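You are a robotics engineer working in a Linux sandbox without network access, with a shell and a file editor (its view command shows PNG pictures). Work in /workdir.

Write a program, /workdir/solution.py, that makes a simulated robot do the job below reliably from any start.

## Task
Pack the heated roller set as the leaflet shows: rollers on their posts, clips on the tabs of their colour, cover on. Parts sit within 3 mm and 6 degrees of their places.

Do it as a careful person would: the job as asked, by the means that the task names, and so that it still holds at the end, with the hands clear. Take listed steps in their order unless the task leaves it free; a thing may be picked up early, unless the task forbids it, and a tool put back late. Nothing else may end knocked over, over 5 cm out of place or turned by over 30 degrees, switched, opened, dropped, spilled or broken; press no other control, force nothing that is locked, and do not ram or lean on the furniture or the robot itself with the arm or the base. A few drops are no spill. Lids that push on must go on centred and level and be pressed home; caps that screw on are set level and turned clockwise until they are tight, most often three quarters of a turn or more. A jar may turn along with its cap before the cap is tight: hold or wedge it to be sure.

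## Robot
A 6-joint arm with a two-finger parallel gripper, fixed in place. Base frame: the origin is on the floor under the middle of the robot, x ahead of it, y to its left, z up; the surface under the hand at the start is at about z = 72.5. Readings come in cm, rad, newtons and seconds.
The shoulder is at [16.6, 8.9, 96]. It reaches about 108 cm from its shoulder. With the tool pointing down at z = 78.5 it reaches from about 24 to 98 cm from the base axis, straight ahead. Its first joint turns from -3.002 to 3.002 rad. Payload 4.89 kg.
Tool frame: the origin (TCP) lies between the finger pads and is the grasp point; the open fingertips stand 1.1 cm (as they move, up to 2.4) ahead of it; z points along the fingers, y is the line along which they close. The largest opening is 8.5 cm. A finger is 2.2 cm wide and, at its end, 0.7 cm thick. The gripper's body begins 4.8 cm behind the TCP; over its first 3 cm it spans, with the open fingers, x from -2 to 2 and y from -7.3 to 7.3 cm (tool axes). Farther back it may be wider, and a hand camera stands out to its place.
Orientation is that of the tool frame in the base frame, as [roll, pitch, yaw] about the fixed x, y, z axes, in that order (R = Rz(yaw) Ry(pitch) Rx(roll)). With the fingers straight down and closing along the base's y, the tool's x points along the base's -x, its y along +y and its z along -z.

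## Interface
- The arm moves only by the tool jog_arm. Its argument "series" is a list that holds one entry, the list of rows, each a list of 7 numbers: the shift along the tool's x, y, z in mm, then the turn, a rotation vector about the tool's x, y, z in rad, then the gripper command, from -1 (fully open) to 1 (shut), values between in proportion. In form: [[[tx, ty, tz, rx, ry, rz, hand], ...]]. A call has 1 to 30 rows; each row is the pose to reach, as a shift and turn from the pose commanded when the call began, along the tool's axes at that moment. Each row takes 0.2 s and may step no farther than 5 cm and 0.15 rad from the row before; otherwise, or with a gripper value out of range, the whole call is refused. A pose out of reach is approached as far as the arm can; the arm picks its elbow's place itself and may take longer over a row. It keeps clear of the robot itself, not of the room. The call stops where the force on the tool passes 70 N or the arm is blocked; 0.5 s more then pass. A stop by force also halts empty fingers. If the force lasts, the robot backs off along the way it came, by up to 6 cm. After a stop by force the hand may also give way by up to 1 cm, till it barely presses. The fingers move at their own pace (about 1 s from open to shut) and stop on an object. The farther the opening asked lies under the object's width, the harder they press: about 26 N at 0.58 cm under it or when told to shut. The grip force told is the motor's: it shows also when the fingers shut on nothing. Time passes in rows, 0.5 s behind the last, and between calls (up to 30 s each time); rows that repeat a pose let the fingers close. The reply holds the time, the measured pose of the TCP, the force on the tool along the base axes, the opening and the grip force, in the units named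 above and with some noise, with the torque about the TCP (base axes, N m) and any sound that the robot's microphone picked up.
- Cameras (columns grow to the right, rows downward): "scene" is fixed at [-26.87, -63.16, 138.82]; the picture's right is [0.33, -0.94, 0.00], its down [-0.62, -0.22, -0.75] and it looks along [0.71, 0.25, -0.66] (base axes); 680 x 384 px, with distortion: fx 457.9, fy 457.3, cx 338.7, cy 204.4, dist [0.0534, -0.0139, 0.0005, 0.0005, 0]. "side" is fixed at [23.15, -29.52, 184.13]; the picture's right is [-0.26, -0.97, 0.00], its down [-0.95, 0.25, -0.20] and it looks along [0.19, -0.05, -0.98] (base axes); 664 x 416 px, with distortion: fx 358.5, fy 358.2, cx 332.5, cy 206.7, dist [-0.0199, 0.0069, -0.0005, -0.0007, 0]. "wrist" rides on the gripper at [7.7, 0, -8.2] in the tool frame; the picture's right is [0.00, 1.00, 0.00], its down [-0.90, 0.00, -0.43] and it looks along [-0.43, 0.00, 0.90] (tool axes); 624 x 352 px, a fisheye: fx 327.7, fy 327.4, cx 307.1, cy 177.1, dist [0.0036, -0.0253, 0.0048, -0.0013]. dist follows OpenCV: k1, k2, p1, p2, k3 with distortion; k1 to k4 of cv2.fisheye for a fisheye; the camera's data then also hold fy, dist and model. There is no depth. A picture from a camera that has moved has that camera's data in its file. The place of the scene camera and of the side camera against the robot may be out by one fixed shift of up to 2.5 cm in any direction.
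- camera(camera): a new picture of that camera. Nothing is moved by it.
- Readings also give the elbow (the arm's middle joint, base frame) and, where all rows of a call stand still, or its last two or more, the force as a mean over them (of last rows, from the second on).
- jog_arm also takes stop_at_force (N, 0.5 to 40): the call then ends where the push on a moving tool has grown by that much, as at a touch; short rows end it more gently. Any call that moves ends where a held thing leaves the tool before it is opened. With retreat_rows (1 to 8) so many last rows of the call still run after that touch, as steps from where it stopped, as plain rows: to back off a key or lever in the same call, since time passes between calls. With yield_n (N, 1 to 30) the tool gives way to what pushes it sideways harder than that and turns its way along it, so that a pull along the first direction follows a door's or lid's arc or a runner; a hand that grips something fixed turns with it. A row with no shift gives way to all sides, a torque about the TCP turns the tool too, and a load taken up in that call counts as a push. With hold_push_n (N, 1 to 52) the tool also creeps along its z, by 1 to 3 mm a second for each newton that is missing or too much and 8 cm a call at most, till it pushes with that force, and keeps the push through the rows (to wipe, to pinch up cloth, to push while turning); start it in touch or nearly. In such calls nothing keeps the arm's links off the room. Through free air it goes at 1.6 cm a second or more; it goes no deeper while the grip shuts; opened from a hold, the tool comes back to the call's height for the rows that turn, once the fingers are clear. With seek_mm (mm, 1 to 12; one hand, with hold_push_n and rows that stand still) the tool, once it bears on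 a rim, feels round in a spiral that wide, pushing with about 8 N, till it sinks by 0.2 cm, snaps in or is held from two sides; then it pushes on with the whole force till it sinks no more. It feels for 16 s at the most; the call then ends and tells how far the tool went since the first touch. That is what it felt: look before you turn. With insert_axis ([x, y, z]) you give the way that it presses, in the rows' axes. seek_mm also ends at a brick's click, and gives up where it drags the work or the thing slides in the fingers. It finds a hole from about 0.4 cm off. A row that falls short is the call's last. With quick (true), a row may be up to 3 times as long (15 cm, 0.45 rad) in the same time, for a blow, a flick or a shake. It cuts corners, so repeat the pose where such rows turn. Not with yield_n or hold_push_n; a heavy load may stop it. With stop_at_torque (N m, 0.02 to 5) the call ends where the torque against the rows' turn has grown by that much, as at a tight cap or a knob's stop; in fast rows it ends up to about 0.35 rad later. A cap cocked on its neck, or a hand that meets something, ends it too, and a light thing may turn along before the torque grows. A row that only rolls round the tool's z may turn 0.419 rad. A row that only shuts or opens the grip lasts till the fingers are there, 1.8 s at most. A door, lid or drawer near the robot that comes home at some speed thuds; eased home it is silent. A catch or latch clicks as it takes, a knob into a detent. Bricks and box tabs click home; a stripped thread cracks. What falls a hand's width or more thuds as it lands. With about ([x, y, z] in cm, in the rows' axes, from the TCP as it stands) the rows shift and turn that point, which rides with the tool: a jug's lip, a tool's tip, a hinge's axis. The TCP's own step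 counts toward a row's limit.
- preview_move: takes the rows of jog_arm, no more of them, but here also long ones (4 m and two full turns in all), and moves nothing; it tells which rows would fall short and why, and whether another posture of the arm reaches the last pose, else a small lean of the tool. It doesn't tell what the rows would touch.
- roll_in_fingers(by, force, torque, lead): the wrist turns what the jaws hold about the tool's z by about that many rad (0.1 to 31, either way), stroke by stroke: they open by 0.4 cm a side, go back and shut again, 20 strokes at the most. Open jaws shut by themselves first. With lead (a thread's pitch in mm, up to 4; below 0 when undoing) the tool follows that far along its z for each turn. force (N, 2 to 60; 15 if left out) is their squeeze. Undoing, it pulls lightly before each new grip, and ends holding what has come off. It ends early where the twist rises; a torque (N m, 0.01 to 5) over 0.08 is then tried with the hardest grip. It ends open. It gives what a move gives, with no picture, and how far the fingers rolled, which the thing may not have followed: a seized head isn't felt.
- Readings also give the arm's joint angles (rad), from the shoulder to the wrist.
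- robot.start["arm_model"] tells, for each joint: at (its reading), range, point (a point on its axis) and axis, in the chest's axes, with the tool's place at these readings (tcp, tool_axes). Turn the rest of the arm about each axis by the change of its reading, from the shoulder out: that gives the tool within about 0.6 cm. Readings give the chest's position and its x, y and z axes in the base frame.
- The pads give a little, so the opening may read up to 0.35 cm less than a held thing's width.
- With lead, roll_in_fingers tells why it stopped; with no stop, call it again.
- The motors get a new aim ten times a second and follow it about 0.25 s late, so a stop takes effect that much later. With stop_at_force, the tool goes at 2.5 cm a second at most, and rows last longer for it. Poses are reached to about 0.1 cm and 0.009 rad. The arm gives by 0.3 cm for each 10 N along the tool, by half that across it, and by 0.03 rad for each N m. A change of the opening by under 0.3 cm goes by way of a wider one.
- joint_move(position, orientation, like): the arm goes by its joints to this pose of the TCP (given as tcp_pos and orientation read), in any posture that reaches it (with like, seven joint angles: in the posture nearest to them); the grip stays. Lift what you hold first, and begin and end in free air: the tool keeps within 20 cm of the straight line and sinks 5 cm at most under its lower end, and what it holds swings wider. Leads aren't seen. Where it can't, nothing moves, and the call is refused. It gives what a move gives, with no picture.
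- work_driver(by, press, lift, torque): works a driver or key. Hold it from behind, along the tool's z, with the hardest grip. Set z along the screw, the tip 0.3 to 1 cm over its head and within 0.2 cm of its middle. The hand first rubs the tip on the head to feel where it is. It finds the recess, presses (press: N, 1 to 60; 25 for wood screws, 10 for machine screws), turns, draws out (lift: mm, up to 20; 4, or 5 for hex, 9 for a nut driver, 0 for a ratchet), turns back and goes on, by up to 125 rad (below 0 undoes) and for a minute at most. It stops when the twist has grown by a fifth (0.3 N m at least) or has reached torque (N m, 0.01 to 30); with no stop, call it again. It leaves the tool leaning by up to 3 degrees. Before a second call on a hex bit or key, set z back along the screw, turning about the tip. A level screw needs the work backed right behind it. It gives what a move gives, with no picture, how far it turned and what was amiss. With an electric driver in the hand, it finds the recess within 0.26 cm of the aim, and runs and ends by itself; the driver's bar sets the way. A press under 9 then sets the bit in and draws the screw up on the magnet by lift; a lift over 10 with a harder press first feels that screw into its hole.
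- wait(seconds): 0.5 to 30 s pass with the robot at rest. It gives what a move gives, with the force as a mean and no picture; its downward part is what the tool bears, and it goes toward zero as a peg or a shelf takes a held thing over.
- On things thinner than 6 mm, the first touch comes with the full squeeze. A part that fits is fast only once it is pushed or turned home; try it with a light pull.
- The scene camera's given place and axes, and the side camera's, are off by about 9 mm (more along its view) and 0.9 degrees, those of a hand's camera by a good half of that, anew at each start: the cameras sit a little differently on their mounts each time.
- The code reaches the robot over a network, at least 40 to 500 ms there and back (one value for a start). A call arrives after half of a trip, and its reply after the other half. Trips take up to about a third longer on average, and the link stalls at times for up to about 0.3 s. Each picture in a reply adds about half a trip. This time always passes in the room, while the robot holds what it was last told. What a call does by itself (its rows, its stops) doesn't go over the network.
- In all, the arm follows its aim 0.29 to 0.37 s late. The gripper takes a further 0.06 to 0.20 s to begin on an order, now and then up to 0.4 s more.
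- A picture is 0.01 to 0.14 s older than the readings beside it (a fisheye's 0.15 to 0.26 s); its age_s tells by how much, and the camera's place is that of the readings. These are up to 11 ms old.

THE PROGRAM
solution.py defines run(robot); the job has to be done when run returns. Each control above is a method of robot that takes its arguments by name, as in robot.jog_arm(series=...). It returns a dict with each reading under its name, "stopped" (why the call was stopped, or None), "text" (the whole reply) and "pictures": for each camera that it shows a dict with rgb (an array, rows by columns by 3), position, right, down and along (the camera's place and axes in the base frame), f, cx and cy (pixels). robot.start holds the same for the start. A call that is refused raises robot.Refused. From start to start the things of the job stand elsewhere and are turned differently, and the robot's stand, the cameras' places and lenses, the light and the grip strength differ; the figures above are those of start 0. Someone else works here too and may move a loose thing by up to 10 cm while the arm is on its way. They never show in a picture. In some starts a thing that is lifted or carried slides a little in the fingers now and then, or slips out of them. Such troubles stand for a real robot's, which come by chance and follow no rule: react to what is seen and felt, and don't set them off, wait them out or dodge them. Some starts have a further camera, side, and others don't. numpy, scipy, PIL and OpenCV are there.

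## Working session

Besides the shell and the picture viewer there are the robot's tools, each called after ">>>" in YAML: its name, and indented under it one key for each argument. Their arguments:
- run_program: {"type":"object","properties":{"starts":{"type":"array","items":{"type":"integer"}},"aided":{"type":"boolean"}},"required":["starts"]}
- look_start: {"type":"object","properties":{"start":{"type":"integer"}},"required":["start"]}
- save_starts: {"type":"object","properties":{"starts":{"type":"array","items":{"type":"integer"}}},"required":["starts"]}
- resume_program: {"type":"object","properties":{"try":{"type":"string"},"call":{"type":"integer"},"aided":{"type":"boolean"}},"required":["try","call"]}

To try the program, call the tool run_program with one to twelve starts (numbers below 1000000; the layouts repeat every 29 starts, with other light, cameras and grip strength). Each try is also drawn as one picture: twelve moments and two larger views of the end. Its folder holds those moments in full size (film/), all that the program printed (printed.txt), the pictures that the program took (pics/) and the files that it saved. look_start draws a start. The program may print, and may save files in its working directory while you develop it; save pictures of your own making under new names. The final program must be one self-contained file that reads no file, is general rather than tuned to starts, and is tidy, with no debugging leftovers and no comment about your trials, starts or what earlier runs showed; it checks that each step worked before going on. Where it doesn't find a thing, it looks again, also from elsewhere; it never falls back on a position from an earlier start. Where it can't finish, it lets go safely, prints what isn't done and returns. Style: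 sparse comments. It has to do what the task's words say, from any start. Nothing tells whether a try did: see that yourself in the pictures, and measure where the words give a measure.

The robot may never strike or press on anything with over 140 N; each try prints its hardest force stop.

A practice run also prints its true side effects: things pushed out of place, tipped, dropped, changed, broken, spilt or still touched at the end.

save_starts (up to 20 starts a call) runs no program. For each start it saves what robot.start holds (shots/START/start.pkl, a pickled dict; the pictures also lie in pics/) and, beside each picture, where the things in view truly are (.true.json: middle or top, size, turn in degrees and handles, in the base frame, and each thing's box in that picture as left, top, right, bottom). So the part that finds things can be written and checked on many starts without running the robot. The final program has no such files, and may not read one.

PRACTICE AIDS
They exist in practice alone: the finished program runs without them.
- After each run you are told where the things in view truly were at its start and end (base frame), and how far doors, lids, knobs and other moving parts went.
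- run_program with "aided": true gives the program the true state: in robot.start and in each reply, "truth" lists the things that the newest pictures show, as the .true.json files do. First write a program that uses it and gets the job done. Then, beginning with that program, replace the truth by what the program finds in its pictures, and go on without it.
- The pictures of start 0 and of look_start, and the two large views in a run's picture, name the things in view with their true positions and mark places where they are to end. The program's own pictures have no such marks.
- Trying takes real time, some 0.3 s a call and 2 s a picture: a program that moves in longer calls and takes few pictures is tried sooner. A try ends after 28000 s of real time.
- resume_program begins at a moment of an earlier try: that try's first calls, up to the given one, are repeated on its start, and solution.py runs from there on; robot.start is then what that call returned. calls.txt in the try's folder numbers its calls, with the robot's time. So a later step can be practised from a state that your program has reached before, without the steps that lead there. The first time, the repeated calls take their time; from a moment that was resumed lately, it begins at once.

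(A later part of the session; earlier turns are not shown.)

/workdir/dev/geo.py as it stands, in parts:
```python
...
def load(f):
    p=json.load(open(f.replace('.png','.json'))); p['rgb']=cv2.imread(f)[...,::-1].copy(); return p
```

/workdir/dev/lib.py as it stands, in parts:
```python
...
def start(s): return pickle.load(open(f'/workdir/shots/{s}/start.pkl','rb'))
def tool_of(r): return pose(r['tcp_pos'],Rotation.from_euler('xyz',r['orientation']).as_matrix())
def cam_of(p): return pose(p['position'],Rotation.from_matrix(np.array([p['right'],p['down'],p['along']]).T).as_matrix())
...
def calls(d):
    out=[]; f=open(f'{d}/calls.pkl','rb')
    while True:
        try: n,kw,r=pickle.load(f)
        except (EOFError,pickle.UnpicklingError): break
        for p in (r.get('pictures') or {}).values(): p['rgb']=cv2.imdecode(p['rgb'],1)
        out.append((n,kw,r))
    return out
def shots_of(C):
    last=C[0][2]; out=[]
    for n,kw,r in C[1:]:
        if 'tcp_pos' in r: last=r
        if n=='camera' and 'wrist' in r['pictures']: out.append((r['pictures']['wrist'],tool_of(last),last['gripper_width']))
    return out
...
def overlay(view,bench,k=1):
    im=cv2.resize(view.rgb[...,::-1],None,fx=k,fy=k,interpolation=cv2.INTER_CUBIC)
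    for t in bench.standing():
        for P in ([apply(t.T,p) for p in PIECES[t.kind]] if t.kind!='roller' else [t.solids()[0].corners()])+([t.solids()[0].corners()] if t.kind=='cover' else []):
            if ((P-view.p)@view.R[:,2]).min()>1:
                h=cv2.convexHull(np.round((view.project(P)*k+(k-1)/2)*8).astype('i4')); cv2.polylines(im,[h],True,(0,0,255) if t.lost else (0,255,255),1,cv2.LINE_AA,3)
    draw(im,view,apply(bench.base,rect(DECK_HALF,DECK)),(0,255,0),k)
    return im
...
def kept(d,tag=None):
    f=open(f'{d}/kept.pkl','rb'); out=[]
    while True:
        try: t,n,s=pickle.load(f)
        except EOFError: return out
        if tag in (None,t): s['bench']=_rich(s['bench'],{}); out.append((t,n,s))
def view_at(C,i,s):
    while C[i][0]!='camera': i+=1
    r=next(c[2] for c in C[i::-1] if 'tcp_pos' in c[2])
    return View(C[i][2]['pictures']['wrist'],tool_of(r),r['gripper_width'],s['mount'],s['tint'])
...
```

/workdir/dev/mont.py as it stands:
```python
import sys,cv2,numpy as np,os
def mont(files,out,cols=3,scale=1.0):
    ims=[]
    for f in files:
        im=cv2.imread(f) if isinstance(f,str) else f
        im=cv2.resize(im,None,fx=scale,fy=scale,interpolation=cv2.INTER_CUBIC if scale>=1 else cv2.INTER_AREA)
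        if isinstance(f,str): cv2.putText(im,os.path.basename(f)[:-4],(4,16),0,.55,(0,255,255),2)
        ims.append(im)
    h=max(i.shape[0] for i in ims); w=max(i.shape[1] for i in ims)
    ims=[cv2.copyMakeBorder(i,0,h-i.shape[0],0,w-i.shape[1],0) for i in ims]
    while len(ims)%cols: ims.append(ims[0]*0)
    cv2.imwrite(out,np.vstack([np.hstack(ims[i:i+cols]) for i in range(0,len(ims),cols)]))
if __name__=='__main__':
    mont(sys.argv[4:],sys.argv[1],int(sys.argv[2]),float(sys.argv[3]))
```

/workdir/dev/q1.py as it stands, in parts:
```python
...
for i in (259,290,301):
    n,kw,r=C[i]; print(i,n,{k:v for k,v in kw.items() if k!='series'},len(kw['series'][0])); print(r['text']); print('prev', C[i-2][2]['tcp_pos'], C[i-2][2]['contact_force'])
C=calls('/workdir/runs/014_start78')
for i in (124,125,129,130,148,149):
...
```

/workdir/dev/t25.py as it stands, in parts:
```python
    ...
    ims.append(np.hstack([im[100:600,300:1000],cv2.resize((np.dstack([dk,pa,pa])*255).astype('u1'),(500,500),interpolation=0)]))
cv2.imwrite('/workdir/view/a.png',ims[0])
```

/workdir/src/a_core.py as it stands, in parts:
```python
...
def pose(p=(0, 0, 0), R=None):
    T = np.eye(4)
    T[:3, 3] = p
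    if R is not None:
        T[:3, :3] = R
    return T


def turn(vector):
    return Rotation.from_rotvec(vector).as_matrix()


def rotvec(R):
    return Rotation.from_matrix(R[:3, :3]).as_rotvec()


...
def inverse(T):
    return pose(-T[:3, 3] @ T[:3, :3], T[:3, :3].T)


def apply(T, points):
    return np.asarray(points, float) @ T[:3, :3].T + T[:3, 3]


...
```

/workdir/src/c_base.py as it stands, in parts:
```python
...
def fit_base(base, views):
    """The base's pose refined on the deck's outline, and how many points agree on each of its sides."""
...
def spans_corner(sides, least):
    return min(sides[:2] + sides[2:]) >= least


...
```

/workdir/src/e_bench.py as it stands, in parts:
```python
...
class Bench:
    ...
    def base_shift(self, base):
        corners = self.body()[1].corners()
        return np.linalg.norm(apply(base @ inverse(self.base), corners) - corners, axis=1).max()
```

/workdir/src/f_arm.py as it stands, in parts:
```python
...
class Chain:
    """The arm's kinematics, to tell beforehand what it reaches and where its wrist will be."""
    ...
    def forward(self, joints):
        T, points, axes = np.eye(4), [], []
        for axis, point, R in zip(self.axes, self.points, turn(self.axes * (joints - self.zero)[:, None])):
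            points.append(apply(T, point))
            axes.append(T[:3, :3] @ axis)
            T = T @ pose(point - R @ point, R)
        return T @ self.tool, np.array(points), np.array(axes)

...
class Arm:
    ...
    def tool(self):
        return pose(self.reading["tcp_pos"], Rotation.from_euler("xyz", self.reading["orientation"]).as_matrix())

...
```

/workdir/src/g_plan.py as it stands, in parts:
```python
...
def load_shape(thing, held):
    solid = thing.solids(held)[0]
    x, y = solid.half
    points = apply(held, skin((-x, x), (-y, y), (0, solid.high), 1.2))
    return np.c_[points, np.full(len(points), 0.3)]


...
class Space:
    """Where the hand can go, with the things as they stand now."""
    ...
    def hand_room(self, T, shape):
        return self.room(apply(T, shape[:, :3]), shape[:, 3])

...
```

View /workdir/runs/014_start77/film.png

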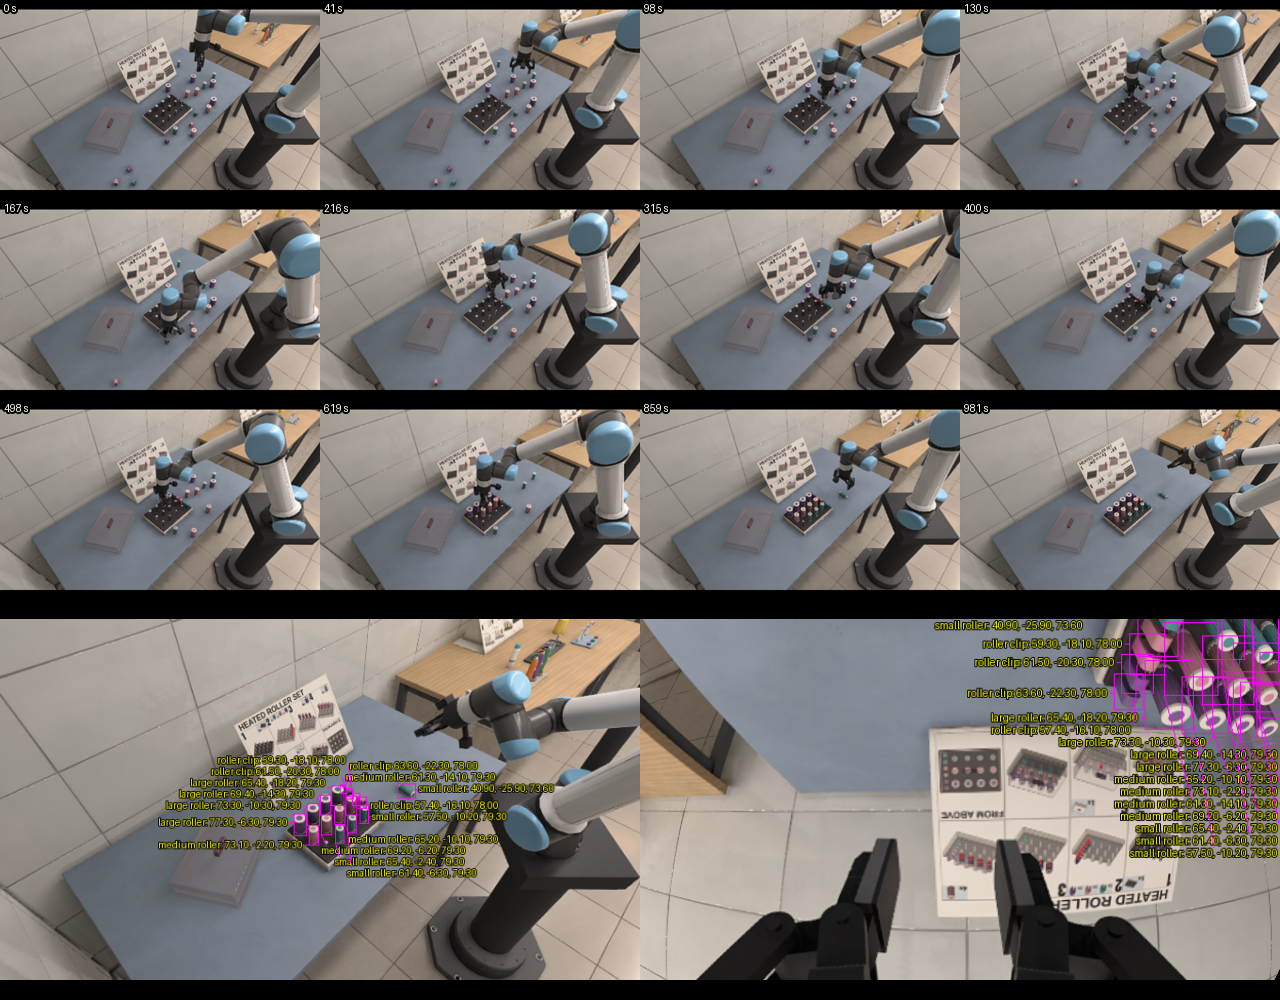

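```bash
cd /workdir; cat > dev/q2.py <<'E'
from lib import *
d='/workdir/runs/014_start78'
C=calls(d)
K=kept(d)
for i in range(104,116):
    n,kw,r=C[i]
    print(i,n,{k:v for k,v in kw.items() if k!='series'},len(kw['series'][0]) if 'series' in kw else '', r.get('tcp_pos'), r.get('orientation'), r.get('contact_force'), r.get('gripper_width'), r.get('time_s'))
    if n!='camera': print('    ', [l for l in r['text'].split('\n')[7:] if not l.startswith(('joint','chest','elbow'))])
ims=[]
for t,n,s in K:
    if 100<=n<=135:
        v=view_at(C,n,s); b=s['bench']
        base,sides=fit_base(b.base,[v])
        print(t,n,(inverse(b.base)@base)[:2,3],sides)
        im=overlay(v,b); cv2.putText(im,f'{t} {n}',(5,20),0,0.7,(255,255,255),2); ims.append(im)
ims=ims[:9]
while len(ims)%3: ims.append(ims[0]*0)
cv2.imwrite('/workdir/view/a.png',np.vstack([np.hstack(ims[i:i+3]) for i in range(0,len(ims),3)]))
E
cd dev; python3 q2.py | cut -c1-260
```

```text
104 jog_arm {} 1 [58.63, -60.12, 81.76] [-3.138, -0.003, -3.052] [-0.7, -0.1, -0.1] 4.42 284.6
     ['grasp_force: 0.0']
105 jog_arm {} 3 [58.85, -60.03, 88.26] [-3.138, -0.003, -3.052] [-0.3, 0.6, -0.5] 4.42 286.0
     []
106 camera {'camera': 'wrist'}  None None None None None
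107 jog_arm {} 16 [34.29, -92.57, 83.07] [-3.14, 0.367, 2.445] [-0.1, 0.4, 0.3] 5.04 296.2
     ['grasp_force: 0.1']
108 camera {'camera': 'wrist'}  None None None None None
109 jog_arm {'stop_at_force': 5} 8 [34.69, -92.86, 77.82] [-3.14, 0.367, 2.447] [-0.4, 0.6, 1.1] 5.04 301.1
     []
110 jog_arm {} 1 [34.69, -92.86, 77.85] [-3.14, 0.367, 2.447] [1.1, 0.1, 0.0] 3.55 302.5
     ['grasp_force: 32.7']
111 jog_arm {} 19 [62.43, -56.5, 88.69] [3.136, 0.368, -2.536] [-0.6, 0.4, -0.7] 3.61 307.5
     []
112 camera {'camera': 'wrist'}  None None None None None
113 jog_arm {} 19 [28.24, -76.45, 85.95] [-3.14, 0.866, 2.445] [0.1, -0.7, -0.9] 3.61 313.8
     []
114 jog_arm {'stop_at_force': 4} 19 [28.43, -76.5, 79.08] [-3.138, 0.866, 2.445] [-0.2, -0.2, -0.1] 3.61 318.1
     ["stopped in row 18: the force on the tool changed by as much as was asked; the commanded pose now lies on the row's line, as far along as the tool got"]
115 jog_arm {} 1 [28.43, -76.4, 79.07] [-3.138, 0.866, 2.445] [0.7, 0.4, -1.0] 4.62 319.3
     ['grasp_force: 0.0']
grip 102 [0.07 0.02] [ 5 14 25 37]
released 106 [0.03 0.07] [ 3 26 22 36]
approach 108 [0. 0.] [0 0 0 0]
grip 112 [-0.87 -0.95] [ 0 13 23 24]
released 117 [-0.77  0.14] [22  2  0  0]
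approach 119 [-0.9   0.41] [29  1  0  0]
grip 123 [-0.9   0.28] [ 0  2 27  0]
grip 128 [-0.95  0.75] [ 0  1 26  0]
grip 133 [-0.89  0.6 ] [33  3  0  0]
```

View /workdir/view/a.png

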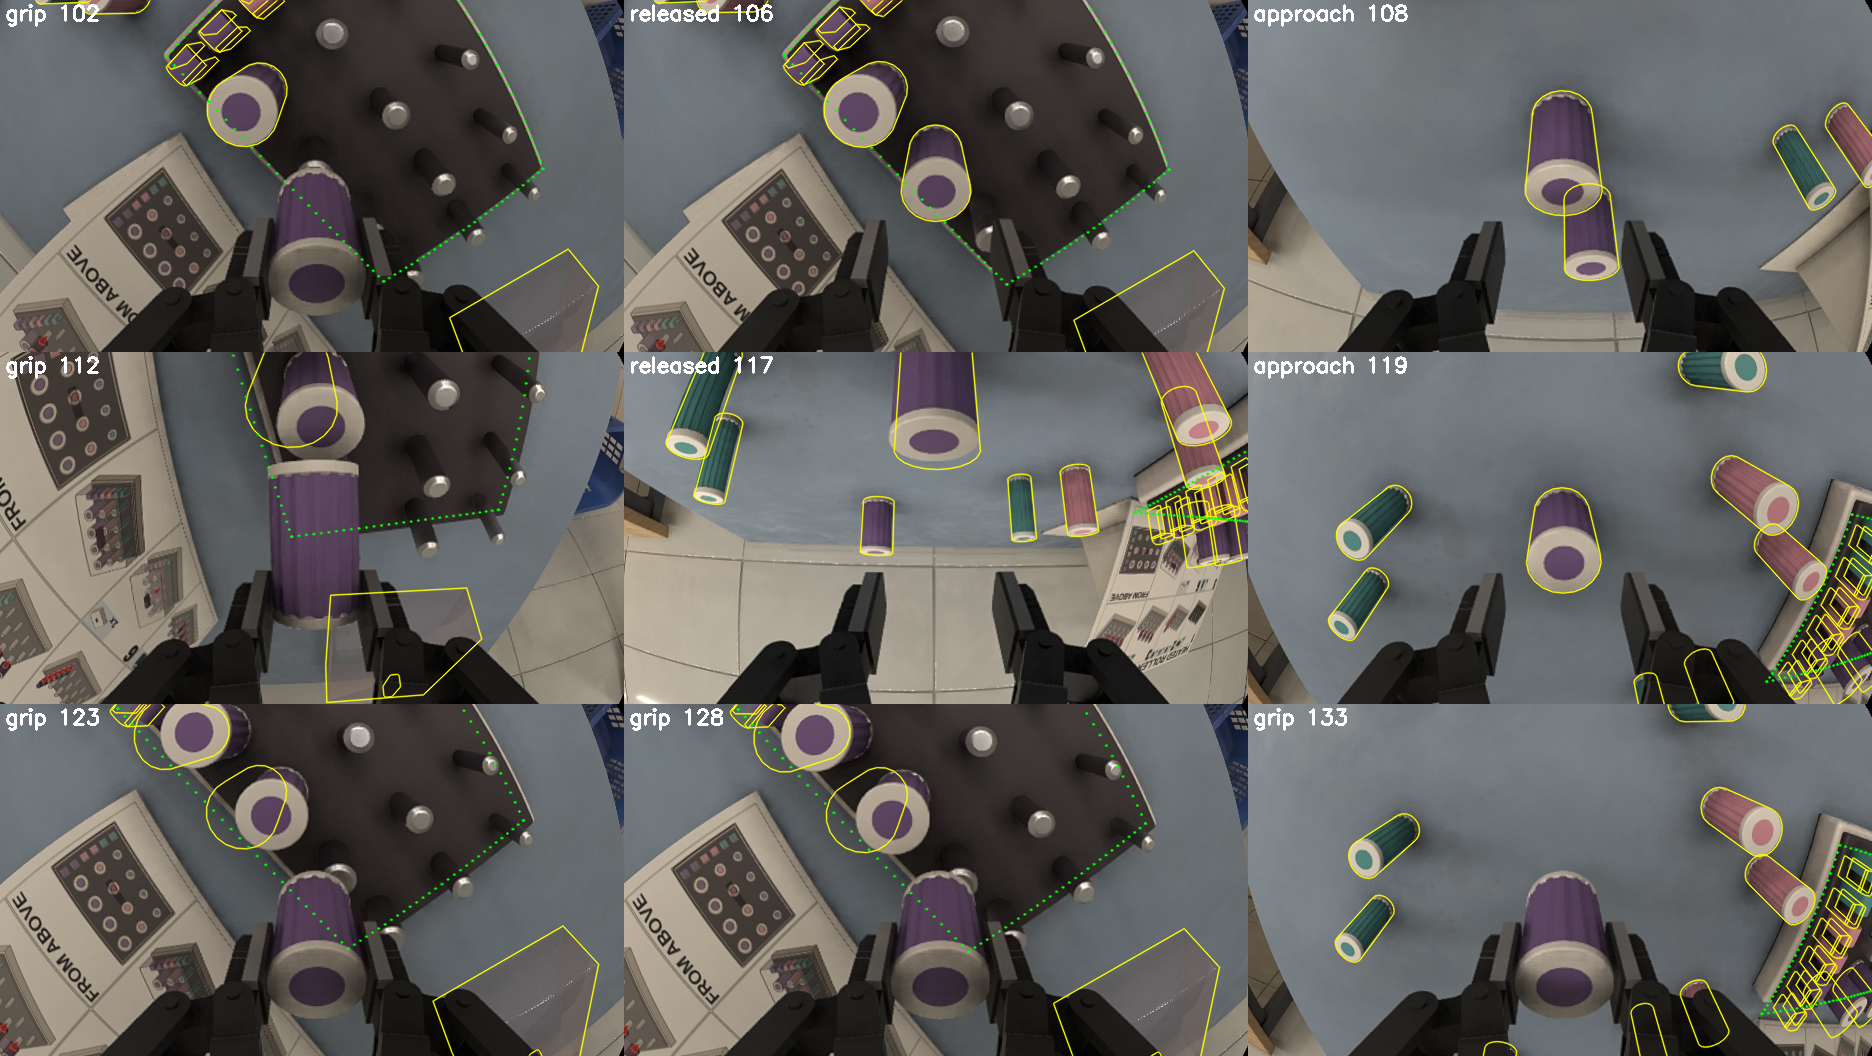

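```bash
cd /workdir; cat > dev/q3.py <<'E'
from lib import *
d='/workdir/runs/014_start78'
C=calls(d)
K=kept(d)
s=[k for k in K if k[1]==112][0][2]; b=s['bench']
A=tool_of(C[110][2]); held=s['held']; th=b.held
sp=Space(b,Chain(C[0][2]))
shape=load_shape(th,held)
for row in C[111][1]['series'][0]:
    T=A@pose(np.array(row[:3])/10,turn(row[3:6])); foot=(T@held)[:3,3]
    print(T[:3,3], 'foot',foot, 'in base',apply(inverse(b.base),foot),'room %.2f'%sp.hand_room(T,shape))
print(C[111][2]['text'])
for i in (102,112):
    print(inverse(tool_of(C[i-1][2]))@[k for k in K if k[1]==i][0][2]['aim'])
E
cd dev; python3 q3.py | cut -c1-260; cat ../runs/014_start78/calls.txt | sed -n 108,116p | cut -c1-200; ls ../runs/014_start78/film
```

```text
[ 34.69 -92.86  81.52] foot [ 34.94 -93.07  76.27] in base [41.1 12.   3.7] room 3.00
[ 34.69 -92.85  85.19] foot [ 34.94 -93.07  79.94] in base [41.1  12.    7.37] room 3.00
[ 34.69 -92.85  88.86] foot [ 34.94 -93.06  83.61] in base [41.09 12.   11.04] room 3.00
[ 34.69 -92.85  88.86] foot [ 34.94 -93.06  83.61] in base [41.09 12.   11.04] room 3.00
[ 37.   -89.81  88.85] foot [ 37.27 -89.99  83.6 ] in base [37.27 11.48 11.03] room 3.00
[ 39.32 -86.77  88.85] foot [ 39.6  -86.92  83.6 ] in base [33.45 10.96 11.03] room 3.00
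[ 41.63 -83.72  88.84] foot [ 41.93 -83.85  83.59] in base [29.63 10.43 11.02] room 3.00
[ 43.94 -80.68  88.84] foot [ 44.25 -80.77  83.59] in base [25.82  9.91 11.02] room 3.00
[ 46.25 -77.64  88.84] foot [ 46.57 -77.7   83.59] in base [22.    9.37 11.02] room 3.00
[ 48.56 -74.6   88.83] foot [ 48.88 -74.62  83.58] in base [18.19  8.84 11.01] room 3.00
[ 50.87 -71.56  88.83] foot [ 51.19 -71.54  83.58] in base [14.38  8.3  11.01] room 3.00
[ 53.18 -68.52  88.82] foot [ 53.5  -68.47  83.57] in base [10.57  7.76 11.  ] room 0.98
[ 55.49 -65.48  88.82] foot [ 55.8  -65.39  83.57] in base [ 6.77  7.22 11.  ] room 0.90
[ 57.8  -62.43  88.82] foot [ 58.1  -62.31  83.57] in base [ 2.97  6.67 11.  ] room 0.89
[ 60.11 -59.39  88.81] foot [ 60.39 -59.24  83.56] in base [-0.83  6.13 10.99] room 0.89
[ 62.42 -56.35  88.81] foot [ 62.68 -56.17  83.56] in base [-4.62  5.58 10.99] room 1.97
[ 62.42 -56.35  88.81] foot [ 62.68 -56.17  83.56] in base [-4.62  5.58 10.99] room 1.97
[ 62.42 -56.35  88.71] foot [ 62.68 -56.17  83.46] in base [-4.62  5.58 10.89] room 1.92
[ 62.42 -56.35  88.71] foot [ 62.68 -56.17  83.46] in base [-4.62  5.58 10.89] room 1.92
time_s: 307.5
tcp_pos: [62.43, -56.5, 88.69]
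orientation: [3.136, 0.368, -2.536]
contact_force: [-0.6, 0.4, -0.7]
moment: [0.01, 0.01, -0.03]
gripper_width: 3.61
grasp_force: 32.8
joint angles: [-1.066, 0.815, 0.0, 1.107, 1.876, 1.204, -1.681]
elbow: [21.73, -26.61, 125.45]
joints allow a turn about the tool's z of: [4.712, -1.222]
chest position: [-0.0, 0.01, 95.98]
chest axes: [[1.0, 0.0, 0.0], [0.0, 1.0, 0.0], [0.0, 0.0, 1.0]]
[[ 1.   -0.   -0.    0.02]
 [ 0.    1.    0.    0.04]
 [-0.   -0.    1.   -0.03]
 [ 0.    0.    0.    1.  ]]
[[ 1.    0.    0.   -0.04]
 [-0.    1.   -0.    0.05]
 [-0.    0.    1.   -0.  ]
 [ 0.    0.    0.    1.  ]]
108 296.3 s camera
109 301.1 s jog_arm
110 302.5 s jog_arm
111 307.5 s jog_arm
112 307.7 s camera
113 313.8 s jog_arm
114 318.1 s jog_arm
115 319.3 s jog_arm
116 320.7 s jog_arm
00_0s.png
01_39s.png
02_81s.png
03_104s.png
04_144s.png
05_185s.png
06_243s.png
07_314s.png
08_402s.png
09_472s.png
10_588s.png
11_701s.png
```

```bash
cd /workdir; cat > dev/q4.py <<'E'
from lib import *
import sys
d='/workdir/runs/014_start77'
C=calls(d)
prev=None
for i in list(range(57,66))+list(range(252,266)):
    n,kw,r=C[i]
    if n=='camera': continue
    T=tool_of(r)
    if prev is not None:
        row=kw['series'][0][-1]; G=prev@pose(np.array(row[:3])/10,turn(row[3:6]))
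        print(i,len(kw['series'][0]),T[:3,3],'goal(if cmd==meas)',G[:3,3],'d',(T-G)[:3,3],rotvec(inverse(G)@T),(r['stopped'] or '')[:60])
    prev=T
import re,collections
cnt=collections.Counter()
for d in sorted(glob.glob('/workdir/runs/01[1-4]_*')):
    f=open(d+'/calls.pkl','rb'); i=0
    while True:
        try: n,kw,r=pickle.load(f)
        except Exception: break
        for l in r.get('text','').split('\n'):
            if 'out of reach' in l or 'blocked' in l: print(d[-12:],i,r.get('tcp_pos'),r.get('orientation'),l[:220])
        i+=1
E
cd dev; python3 q4.py | cut -c1-300
```

```text
58 1 [67.3  11.2  76.45] goal(if cmd==meas) [67.3  11.2  76.45] d [0. 0. 0.] [0. 0. 0.] 
59 15 [65.93 -0.98 85.62] goal(if cmd==meas) [ 63.5  -17.92  85.9 ] d [ 2.43 16.94 -0.28] [-0.    0.    0.03] stopped in row 10: the held thing left the tool; the command
60 17 [68.99 -0.31 92.06] goal(if cmd==meas) [68.98 -0.84 92.05] d [0.01 0.53 0.01] [-0. -0. -0.] 
62 13 [51.74 -0.27 82.98] goal(if cmd==meas) [51.6  -0.07 83.  ] d [ 0.14 -0.2  -0.02] [ 0.  0. -0.] 
64 10 [51.57 -0.24 75.87] goal(if cmd==meas) [51.68 -0.29 75.95] d [-0.11  0.05 -0.08] [ 0. -0.  0.] 
65 1 [51.57 -0.24 75.88] goal(if cmd==meas) [51.57 -0.24 75.87] d [0.   0.   0.01] [0. 0. 0.] 
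252 8 [ 39.28 -33.55  78.07] goal(if cmd==meas) [53.15  0.51 71.17] d [-13.87 -34.06   6.9 ] [0.13 0.35 0.72] 
253 1 [ 39.28 -33.54  78.07] goal(if cmd==meas) [ 39.28 -33.55  78.07] d [0.   0.01 0.  ] [0. 0. 0.] 
254 16 [ 52.79 -16.94  89.17] goal(if cmd==meas) [61.46 -6.24 89.01] d [ -8.67 -10.7    0.16] [0.   0.01 0.24] stopped in row 12: the held thing left the tool; the command
255 10 [ 55.26 -17.94  91.96] goal(if cmd==meas) [ 55.64 -17.54  92.05] d [-0.38 -0.4  -0.09] [-0.   -0.    0.01] 
257 16 [ 55.18 -60.    83.33] goal(if cmd==meas) [ 55.08 -60.04  83.19] d [0.1  0.04 0.14] [0. 0. 0.] 
259 8 [ 55.26 -60.09  78.2 ] goal(if cmd==meas) [ 55.35 -59.93  78.14] d [-0.09 -0.16  0.06] [0. 0. 0.] 
260 4 [ 55.47 -59.99  87.25] goal(if cmd==meas) [ 55.43 -59.94  87.31] d [ 0.04 -0.05 -0.06] [-0.01 -0.   -0.01] 
262 22 [62.23  5.01 82.87] goal(if cmd==meas) [62.15  4.73 83.3 ] d [ 0.08  0.28 -0.43] [ 0.  0. -0.] 
264 8 [62.36  4.8  78.03] goal(if cmd==meas) [62.22  4.95 77.87] d [ 0.14 -0.15  0.16] [-0. -0. -0.] 
265 1 [62.36  4.81 78.03] goal(if cmd==meas) [62.36  4.8  78.03] d [0.   0.01 0.  ] [ 0.01 -0.01  0.  ] 
/014_start77 290 [39.59, -24.69, 79.09] [3.14, 0.733, 2.3] out of reach, approached as far as the arm can: row 5 (row 5: the arm would meet the robot's body; short by 0.6 cm and 0.0 rad)
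/014_start77 301 [39.74, -24.69, 78.81] [3.14, 0.733, 2.304] out of reach, approached as far as the arm can: row 6 (row 6: the arm would meet the robot's body; short by 1.2 cm and 0.0 rad)
/014_start77 312 [39.73, -24.7, 78.81] [-3.14, 0.729, 2.302] out of reach, approached as far as the arm can: row 6 (row 6: the arm would meet the robot's body; short by 1.2 cm and 0.0 rad)
/014_start77 313 [39.42, -24.35, 84.48] [3.141, 0.733, 2.302] out of reach, approached as far as the arm can: row 2 (row 2: the arm would meet the robot's body; short by 2.0 cm and 0.0 rad)
/014_start77 323 [39.48, -24.7, 79.28] [3.136, 0.733, 2.297] out of reach, approached as far as the arm can: row 5 (row 5: the arm would meet the robot's body; short by 0.9 cm and 0.0 rad)
/014_start77 334 [39.59, -24.76, 79.0] [-3.14, 0.737, 2.304] out of reach, approached as far as the arm can: row 6 (row 6: the arm would meet the robot's body; short by 1.2 cm and 0.0 rad)
/014_start77 345 [39.69, -24.49, 79.03] [3.141, 0.735, 2.3] out of reach, approached as far as the arm can: row 5 (row 5: the arm would meet the robot's body; short by 0.5 cm and 0.0 rad)
/014_start77 356 [39.88, -24.6, 78.66] [3.142, 0.731, 2.304] out of reach, approached as far as the arm can: row 6 (row 6: the arm would meet the robot's body; short by 1.0 cm and 0.0 rad)
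```

```bash
cd /workdir; cat > dev/q5.py <<'E'
from lib import *
import sys
for d in sys.argv[1:]:
    C=calls(d); out=[]
    for t,n,s in kept(d,'grip'):
        v=view_at(C,n,s); b=s['bench']
        if np.linalg.norm(v.tool[:2,3]-b.base[:2,3])>18: continue
        base,sides=fit_base(b.base,[v])
        out.append('%s%d:%d/%s%.2f'%(b.held.kind[:2],n,sides.sum(),'c' if spans_corner(sides,8) else '-',b.base_shift(base)))
    print(d[-8:],' '.join(out))
E
cd dev; python3 q5.py ../runs/014_* ../runs/013_start6*
```

```text
start106 cl26:82/c0.06 cl36:109/c0.05 cl48:97/c0.02 cl58:78/c0.05 cl68:69/c0.10 cl81:112/c0.03 ro91:75/c0.04 ro101:50/-0.63 ro115:61/c0.04 ro125:57/c0.05 ro135:100/c0.03 ro145:74/c0.03 ro155:60/c0.08 ro165:56/c0.08 ro175:91/c0.04 ro185:87/c0.03 ro195:81/c0.03 ro205:60/c0.05 co223:0/-0.00
start107 cl26:69/c0.05 cl36:61/c0.07 cl46:91/c0.07 cl56:107/c0.04 cl66:93/c0.03 cl80:94/c0.10 ro92:89/c0.04 ro102:72/c0.02 ro112:58/c0.06 ro122:36/-0.09 ro132:50/-0.07 ro146:81/c0.04 ro156:41/-0.02 ro166:36/-0.03 ro176:60/-0.03 ro190:84/c0.05 ro200:74/c0.04 ro210:61/c0.05 co226:0/-0.00
start135 cl27:107/c0.06 cl37:73/c0.05 cl49:98/c0.06 cl61:97/c0.08 cl71:63/c0.07 cl95:108/c0.04 ro105:85/c0.12 ro115:63/c0.16 ro125:53/c0.09 ro135:54/c0.06 ro145:98/c0.09 ro155:74/c0.05 ro170:61/c0.06 ro180:57/c0.06 ro190:105/c0.08 ro200:92/c0.08 ro210:65/-0.47 ro220:57/c0.07 co238:0/-0.00
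_start48 cl26:66/c0.04 cl36:110/c0.08 cl48:103/c0.07 cl67:77/c0.02 cl77:83/c0.06 cl103:96/c0.04 cl105:96/c0.03 ro115:77/c0.07 ro125:66/c0.06 ro135:60/c0.05 ro145:54/c0.06 ro155:97/c0.04 ro165:72/c0.04 ro175:61/c0.03 ro185:52/c0.03 ro195:101/c0.02 ro205:82/c0.04 ro215:69/c0.04 ro225:56/c0.05 co241:1/-0.61
_start49 cl33:74/c0.04 cl43:95/c0.05 cl53:105/c0.04 cl63:101/c0.04 cl75:78/c0.07 cl87:113/c0.04 ro99:98/c0.06 ro109:74/c0.03 ro119:40/-0.39 ro133:27/c0.10 ro147:56/-0.11 ro161:79/c0.06 ro171:41/-0.05 ro181:41/-0.06 ro191:68/-0.04 ro205:83/c0.03 ro215:84/c0.04 ro225:80/c0.05 co243:0/-0.00
_start64 cl28:100/c0.07 cl38:74/c0.10 cl50:115/c0.09 cl60:68/c0.04 cl70:122/c0.03 cl82:96/c0.08 ro92:38/-0.09 ro106:41/c0.09 ro120:51/c0.14 ro130:47/c0.17 ro140:100/c0.10 ro150:74/c0.07 ro160:60/c0.14 ro170:54/c0.06 ro180:100/c0.09 ro190:89/c0.10 ro200:69/c0.06 ro210:56/c0.26 co228:0/-0.00
_start68 cl26:101/c0.01 cl36:122/c0.02 cl46:108/c0.02 cl56:82/c0.03 cl66:98/c0.05 cl85:63/c0.03 ro95:88/c0.04 ro105:78/c0.05 ro115:66/c0.04 ro125:63/c0.06 ro135:99/c0.05 ro145:84/c0.03 ro155:67/c0.07 ro165:58/c0.05 ro175:101/c0.02 ro185:91/c0.03 ro195:73/c0.02 ro205:82/c0.01 co223:0/-0.00
_start77 cl28:105/c0.03 cl38:85/c0.03 cl48:93/c0.02 cl67:87/c0.08 cl92:93/c0.04 cl135:98/c0.06 cl154:65/c0.06 ro164:82/c0.18 ro174:61/c0.08 ro184:57/c0.09 ro194:52/c0.06 ro204:98/c0.07 ro214:69/c0.07 ro224:61/c0.11 ro234:55/c0.13 ro244:94/c0.12 ro267:80/c0.03 ro277:67/c0.04
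_start78 cl26:84/c0.03 cl36:81/c0.05 cl46:93/c0.07 cl56:105/c0.06 cl66:102/c0.09 cl80:116/c0.06 ro92:95/c0.08 ro102:81/c0.10 ro112:60/c1.40 ro123:29/-1.01 ro128:27/-1.29 ro147:22/-0.24 ro162:57/c0.15 ro172:100/c0.16 ro182:78/c0.09 ro192:81/c0.07 ro202:42/-0.11 ro212:61/-0.07 ro226:82/c0.07 ro236:84/c0.09 ro246:65/c0.12 co264:2/-0.09
_start87 cl26:84/c0.05 cl36:92/c0.02 cl46:111/c0.06 cl56:104/c0.04 cl66:65/c0.01 cl76:96/c0.09 ro86:83/c0.02 ro96:62/c0.03 ro106:62/c0.05 ro116:52/c0.03 ro126:98/c0.03 ro136:78/c0.04 ro146:63/c0.03 ro156:51/c0.03 ro166:93/c0.04 ro176:78/c0.03 ro186:94/c0.02 ro196:52/c0.05 co214:0/-0.00
_start60 cl26:108/c0.06 cl36:71/c0.03 cl46:97/c0.04 cl56:116/c0.06 cl68:108/c0.01 cl80:64/c0.11 ro90:87/c0.07 ro100:76/c0.07 ro110:63/c0.06 ro120:58/c0.09 ro130:99/c0.04 ro140:79/c0.03 ro150:67/c0.08 ro160:55/c0.03 ro170:101/c0.04 ro180:104/c0.03 ro190:72/c0.04 ro200:69/c0.06 co218:0/-0.00
_start61 cl26:88/c0.09 cl36:108/c0.03 cl46:75/c0.07 cl56:110/c0.03 cl66:100/c0.04 cl76:55/c0.03 ro86:79/c0.04 ro96:70/c0.08 ro106:68/c0.07 ro116:60/c0.05 ro126:99/c0.04 ro136:77/c0.04 ro146:63/c0.09 ro156:47/c0.09 ro166:95/c0.02 ro176:82/c0.06 ro186:68/c0.02 ro196:53/c0.08 co216:0/-0.00
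_start62 cl26:69/c0.07 cl45:77/c0.06 cl55:95/c0.08 cl65:119/c0.04 cl75:108/c0.02 cl85:111/c0.08 cl124:100/c0.06 ro134:77/c0.04 ro144:63/c0.05 ro154:63/c0.04 ro164:51/c0.07 ro174:96/c0.02 ro184:74/c0.04 ro194:57/c0.04 ro204:52/c0.08 ro214:99/c0.05 ro224:87/c0.06 ro234:85/c0.05 ro244:80/c0.07 co260:0/-0.00
_start63 cl28:85/c0.04 cl38:100/c0.04 cl48:67/c0.05 cl58:105/c0.09 cl68:116/c0.03 cl78:97/c0.05 ro88:92/c0.03 ro98:78/c0.03 ro108:68/c0.05 ro118:53/c0.05 ro128:98/c0.06 ro138:79/c0.05 ro148:65/c0.04 ro158:55/c0.04 ro168:99/c0.03 ro178:87/c0.01 ro188:76/c0.06 ro198:69/c0.05 co216:0/-0.00
_start65 cl33:87/c0.08 cl43:80/c0.06 cl53:60/c0.05 cl63:60/c0.06 cl82:113/c0.03 cl92:91/c0.04 ro102:88/c0.09 ro112:76/c0.05 ro122:62/c0.06 ro132:53/c0.03 ro142:99/c0.05 ro152:76/c0.03 ro162:61/c0.02 ro172:51/c0.10 ro182:101/c0.03 ro192:87/c0.03 ro202:69/c0.12 ro212:83/c0.03 co230:0/-0.00
_start66 cl26:92/c0.06 cl36:81/c0.04 cl46:82/c0.07 cl56:65/c0.05 cl66:79/c0.06 cl76:111/c0.03 ro86:96/c0.07 ro96:72/c0.03 ro106:62/c0.09 ro116:28/-0.02 ro124:56/c0.05 ro134:98/c0.05 ro144:76/c0.03 ro154:61/c0.10 ro164:58/c0.05 ro174:92/c0.06 ro184:79/c0.07 ro194:65/c0.08 ro204:56/c0.10 co224:0/-0.00
```

```bash
cd /workdir; cat > dev/q6.py <<'E'
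from lib import *
d='/workdir/runs/014_start77'
C=calls(d); ch=Chain(C[0][2]); print(ch.points, ch.axes, ch.limits)
for i in (289,290,301,313):
    r=C[i][2] if 'tcp_pos' in C[i][2] else C[i-1][2]
    q=np.array(r['joint angles'])[[0,1,3,4,5,6]]; T,P,A=ch.forward(q); print(i,q,T[:3,3]); print(P, np.linalg.norm(P[:,:2],axis=1))
import collections
m=[]
for d in sorted(glob.glob('/workdir/runs/01[1-4]_*')):
    f=open(d+'/calls.pkl','rb'); best=(99,)
    while True:
        try: n,kw,r=pickle.load(f)
        except Exception: break
        if n=='start': ch=Chain(r)
        if 'joint angles' in r:
            q=np.array(r['joint angles'])[[0,1,3,4,5,6]]; T,P,A=ch.forward(q)
            best=min(best,(round(np.linalg.norm(P[3,:2]),1),round(P[3,2]-ch.points[1,2],1),round(q[2],2)))
    m.append((d[-7:],best,round(ch.points[1,2],1)))
print(m)
E
cd dev; python3 q6.py | cut -c1-3000
```

```text
[[  6.03   0.02  95.99]
 [ 14.19  11.15  95.99]
 [  4.29   2.16 138.41]
 [ 35.33 -20.6  130.97]
 [ 42.84 -10.35 130.97]
 [ 50.91 -16.27 120.97]] [[ 0.    0.    1.  ]
 [ 0.59  0.81  0.  ]
 [ 0.59  0.81  0.  ]
 [-0.59 -0.81  0.  ]
 [-0.81  0.59 -0.  ]
 [ 0.   -0.   -1.  ]] [[-2.97  2.97]
 [-1.66  1.95]
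 [ 0.03  2.86]
 [-1.15  4.76]
 [-2.97  2.97]
 [-3.05  3.05]]
289 [-1.04  0.53  2.77  4.03  1.44 -0.15] [ 39.89 -24.7   82.63]
[[  6.03   0.02  95.99]
 [ 17.92   7.03  95.99]
 [ 17.58 -18.2  132.62]
 [ 14.3  -12.63  93.95]
 [ 25.24  -6.18  93.95]
 [ 33.53 -17.62  93.16]] [ 6.03 19.25 25.3  19.08 25.99 37.87]
290 [-1.05  0.75  2.76  4.24  1.43 -0.15] [ 39.64 -24.73  79.13]
[[  6.03   0.02  95.99]
 [ 17.98   6.92  95.99]
 [ 21.19 -24.83 126.97]
 [ 14.06 -12.5   90.45]
 [ 25.07  -6.14  90.44]
 [ 33.29 -17.63  89.66]] [ 6.03 19.27 32.64 18.82 25.81 37.67]
301 [-1.04  0.77  2.75  4.25  1.43 -0.15] [ 39.78 -24.65  78.76]
[[  6.03   0.02  95.99]
 [ 17.96   6.96  95.99]
 [ 21.51 -25.2  126.5 ]
 [ 14.15 -12.56  90.14]
 [ 25.13  -6.17  90.13]
 [ 33.4  -17.61  89.31]] [ 6.03 19.26 33.14 18.92 25.88 37.76]
313 [-1.04  0.41  2.79  3.93  1.44 -0.15] [ 39.45 -24.35  84.48]
[[  6.03   0.02  95.99]
 [ 17.97   6.95  95.99]
 [ 15.14 -14.28 134.97]
 [ 13.9  -12.17  95.85]
 [ 24.89  -5.78  95.84]
 [ 33.12 -17.26  95.03]] [ 6.03 19.26 20.81 18.47 25.55 37.35]
[('start38', (np.float64(41.8), np.float64(6.2), np.float64(2.14)), np.float64(96.0)), ('start40', (np.float64(32.0), np.float64(16.1), np.float64(2.27)), np.float64(96.0)), ('start41', (np.float64(27.4), np.float64(0.8), np.float64(2.55)), np.float64(96.0)), ('start42', (np.float64(25.4), np.float64(4.3), np.float64(2.57)), np.float64(96.0)), ('start43', (np.float64(35.7), np.float64(4.3), np.float64(2.31)), np.float64(96.0)), ('start44', (np.float64(24.9), np.float64(6.2), np.float64(2.57)), np.float64(96.0)), ('start45', (np.float64(35.8), np.float64(11.4), np.float64(2.22)), np.float64(96.0)), ('start46', (np.float64(32.2), np.float64(6.3), np.float64(2.34)), np.float64(96.0)), ('start47', (np.float64(34.3), np.float64(0.0), np.float64(2.28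)), np.float64(96.0)), ('start48', (np.float64(26.3), np.float64(6.0), np.float64(2.58)), np.float64(96.0)), ('start49', (np.float64(32.7), np.float64(36.2), np.float64(1.94)), np.float64(96.0)), ('start50', (np.float64(34.2), np.float64(34.8), np.float64(1.94)), np.float64(96.0)), ('start51', (np.float64(32.9), np.float64(34.7), np.float64(1.98)), np.float64(96.0)), ('start52', (np.float64(31.4), np.float64(5.9), np.float64(2.43)), np.float64(96.0)), ('start53', (np.float64(36.7), np.float64(4.3), np.float64(2.31)), np.float64(96.0)), ('start54', (np.float64(46.9), np.float64(4.1), np.float64(2.05)), np.float64(96.0)), ('start55', (np.float64(31.0), np.float64(33.7), np.float64(1.99)), np.float64(96.0)), ('start56', (np.float64(42.2), np.float64(4.2), np.float64(2.15)), np.float64(96.0)), ('start57', (np.float64(33.8), np.float64(6.3), np.float64(2.34)), np.float64(96.0)), ('start59', (np.float64(39.9), np.float64(4.2), np.float64(2.2)), np.float64(96.0)), ('start47', (np.float64(44.2), np.float64(18.2), np.float64(1.92)), np.float64(96.0)), ('start48', (np.float64(26.5), np.float64(6.1), np.float64(2.57)), np.float64(96.0)), ('start49', (np.float64(32.7), np.float64(36.2), np.float64(1.94)), np.float64(96.0)), ('start52', (np.float64(31.6), np.float64(6.2), np.float64(2.42)), np.float64(96.0)), ('start60', (np.float64(30.5), np.float64(27.9), np.float64(2.17)), np.float64(96.0)), ('start61', (np.float64(36.6), np.float64(6.2), np.float64(2.28)), np.float64(96.0)), ('start62', (np.float64(30.1), np.float64(6.2), np.float64(2.46)), np.float64(96.0)), ('start63', (np.float64(31.9), np.float64(4.3), np.float64(2.42)), np.float64(96.0)), ('start65', (np.float64(31.6), np.float64(4.4), np.float64(2.41)), np.float64(96.0)), ('start66', (np.float64(30.3), np.float64(34.7), np.float64(1.98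)), np.float64(96.0)), ('tart106', (np.float64(26.6), np.float64(6.1), np.float64(2.57)), np.float64(96.0)), ('tart107', (np.float64(46.6), np.float64(35.1), np.float64(1.53)), np.float64(96.0)), ('tart135', (np.float64(26.4), np.float64(6.1), np.float64(2.58)), np.float64(96.0)), ('start48', (np.float64(26.5), np.float64(6.1), np.float64(2.57)), np.float64(96.0)), ('start49', (np.float64(32.7), np.float64(36.2), np.float64(1.94)
```

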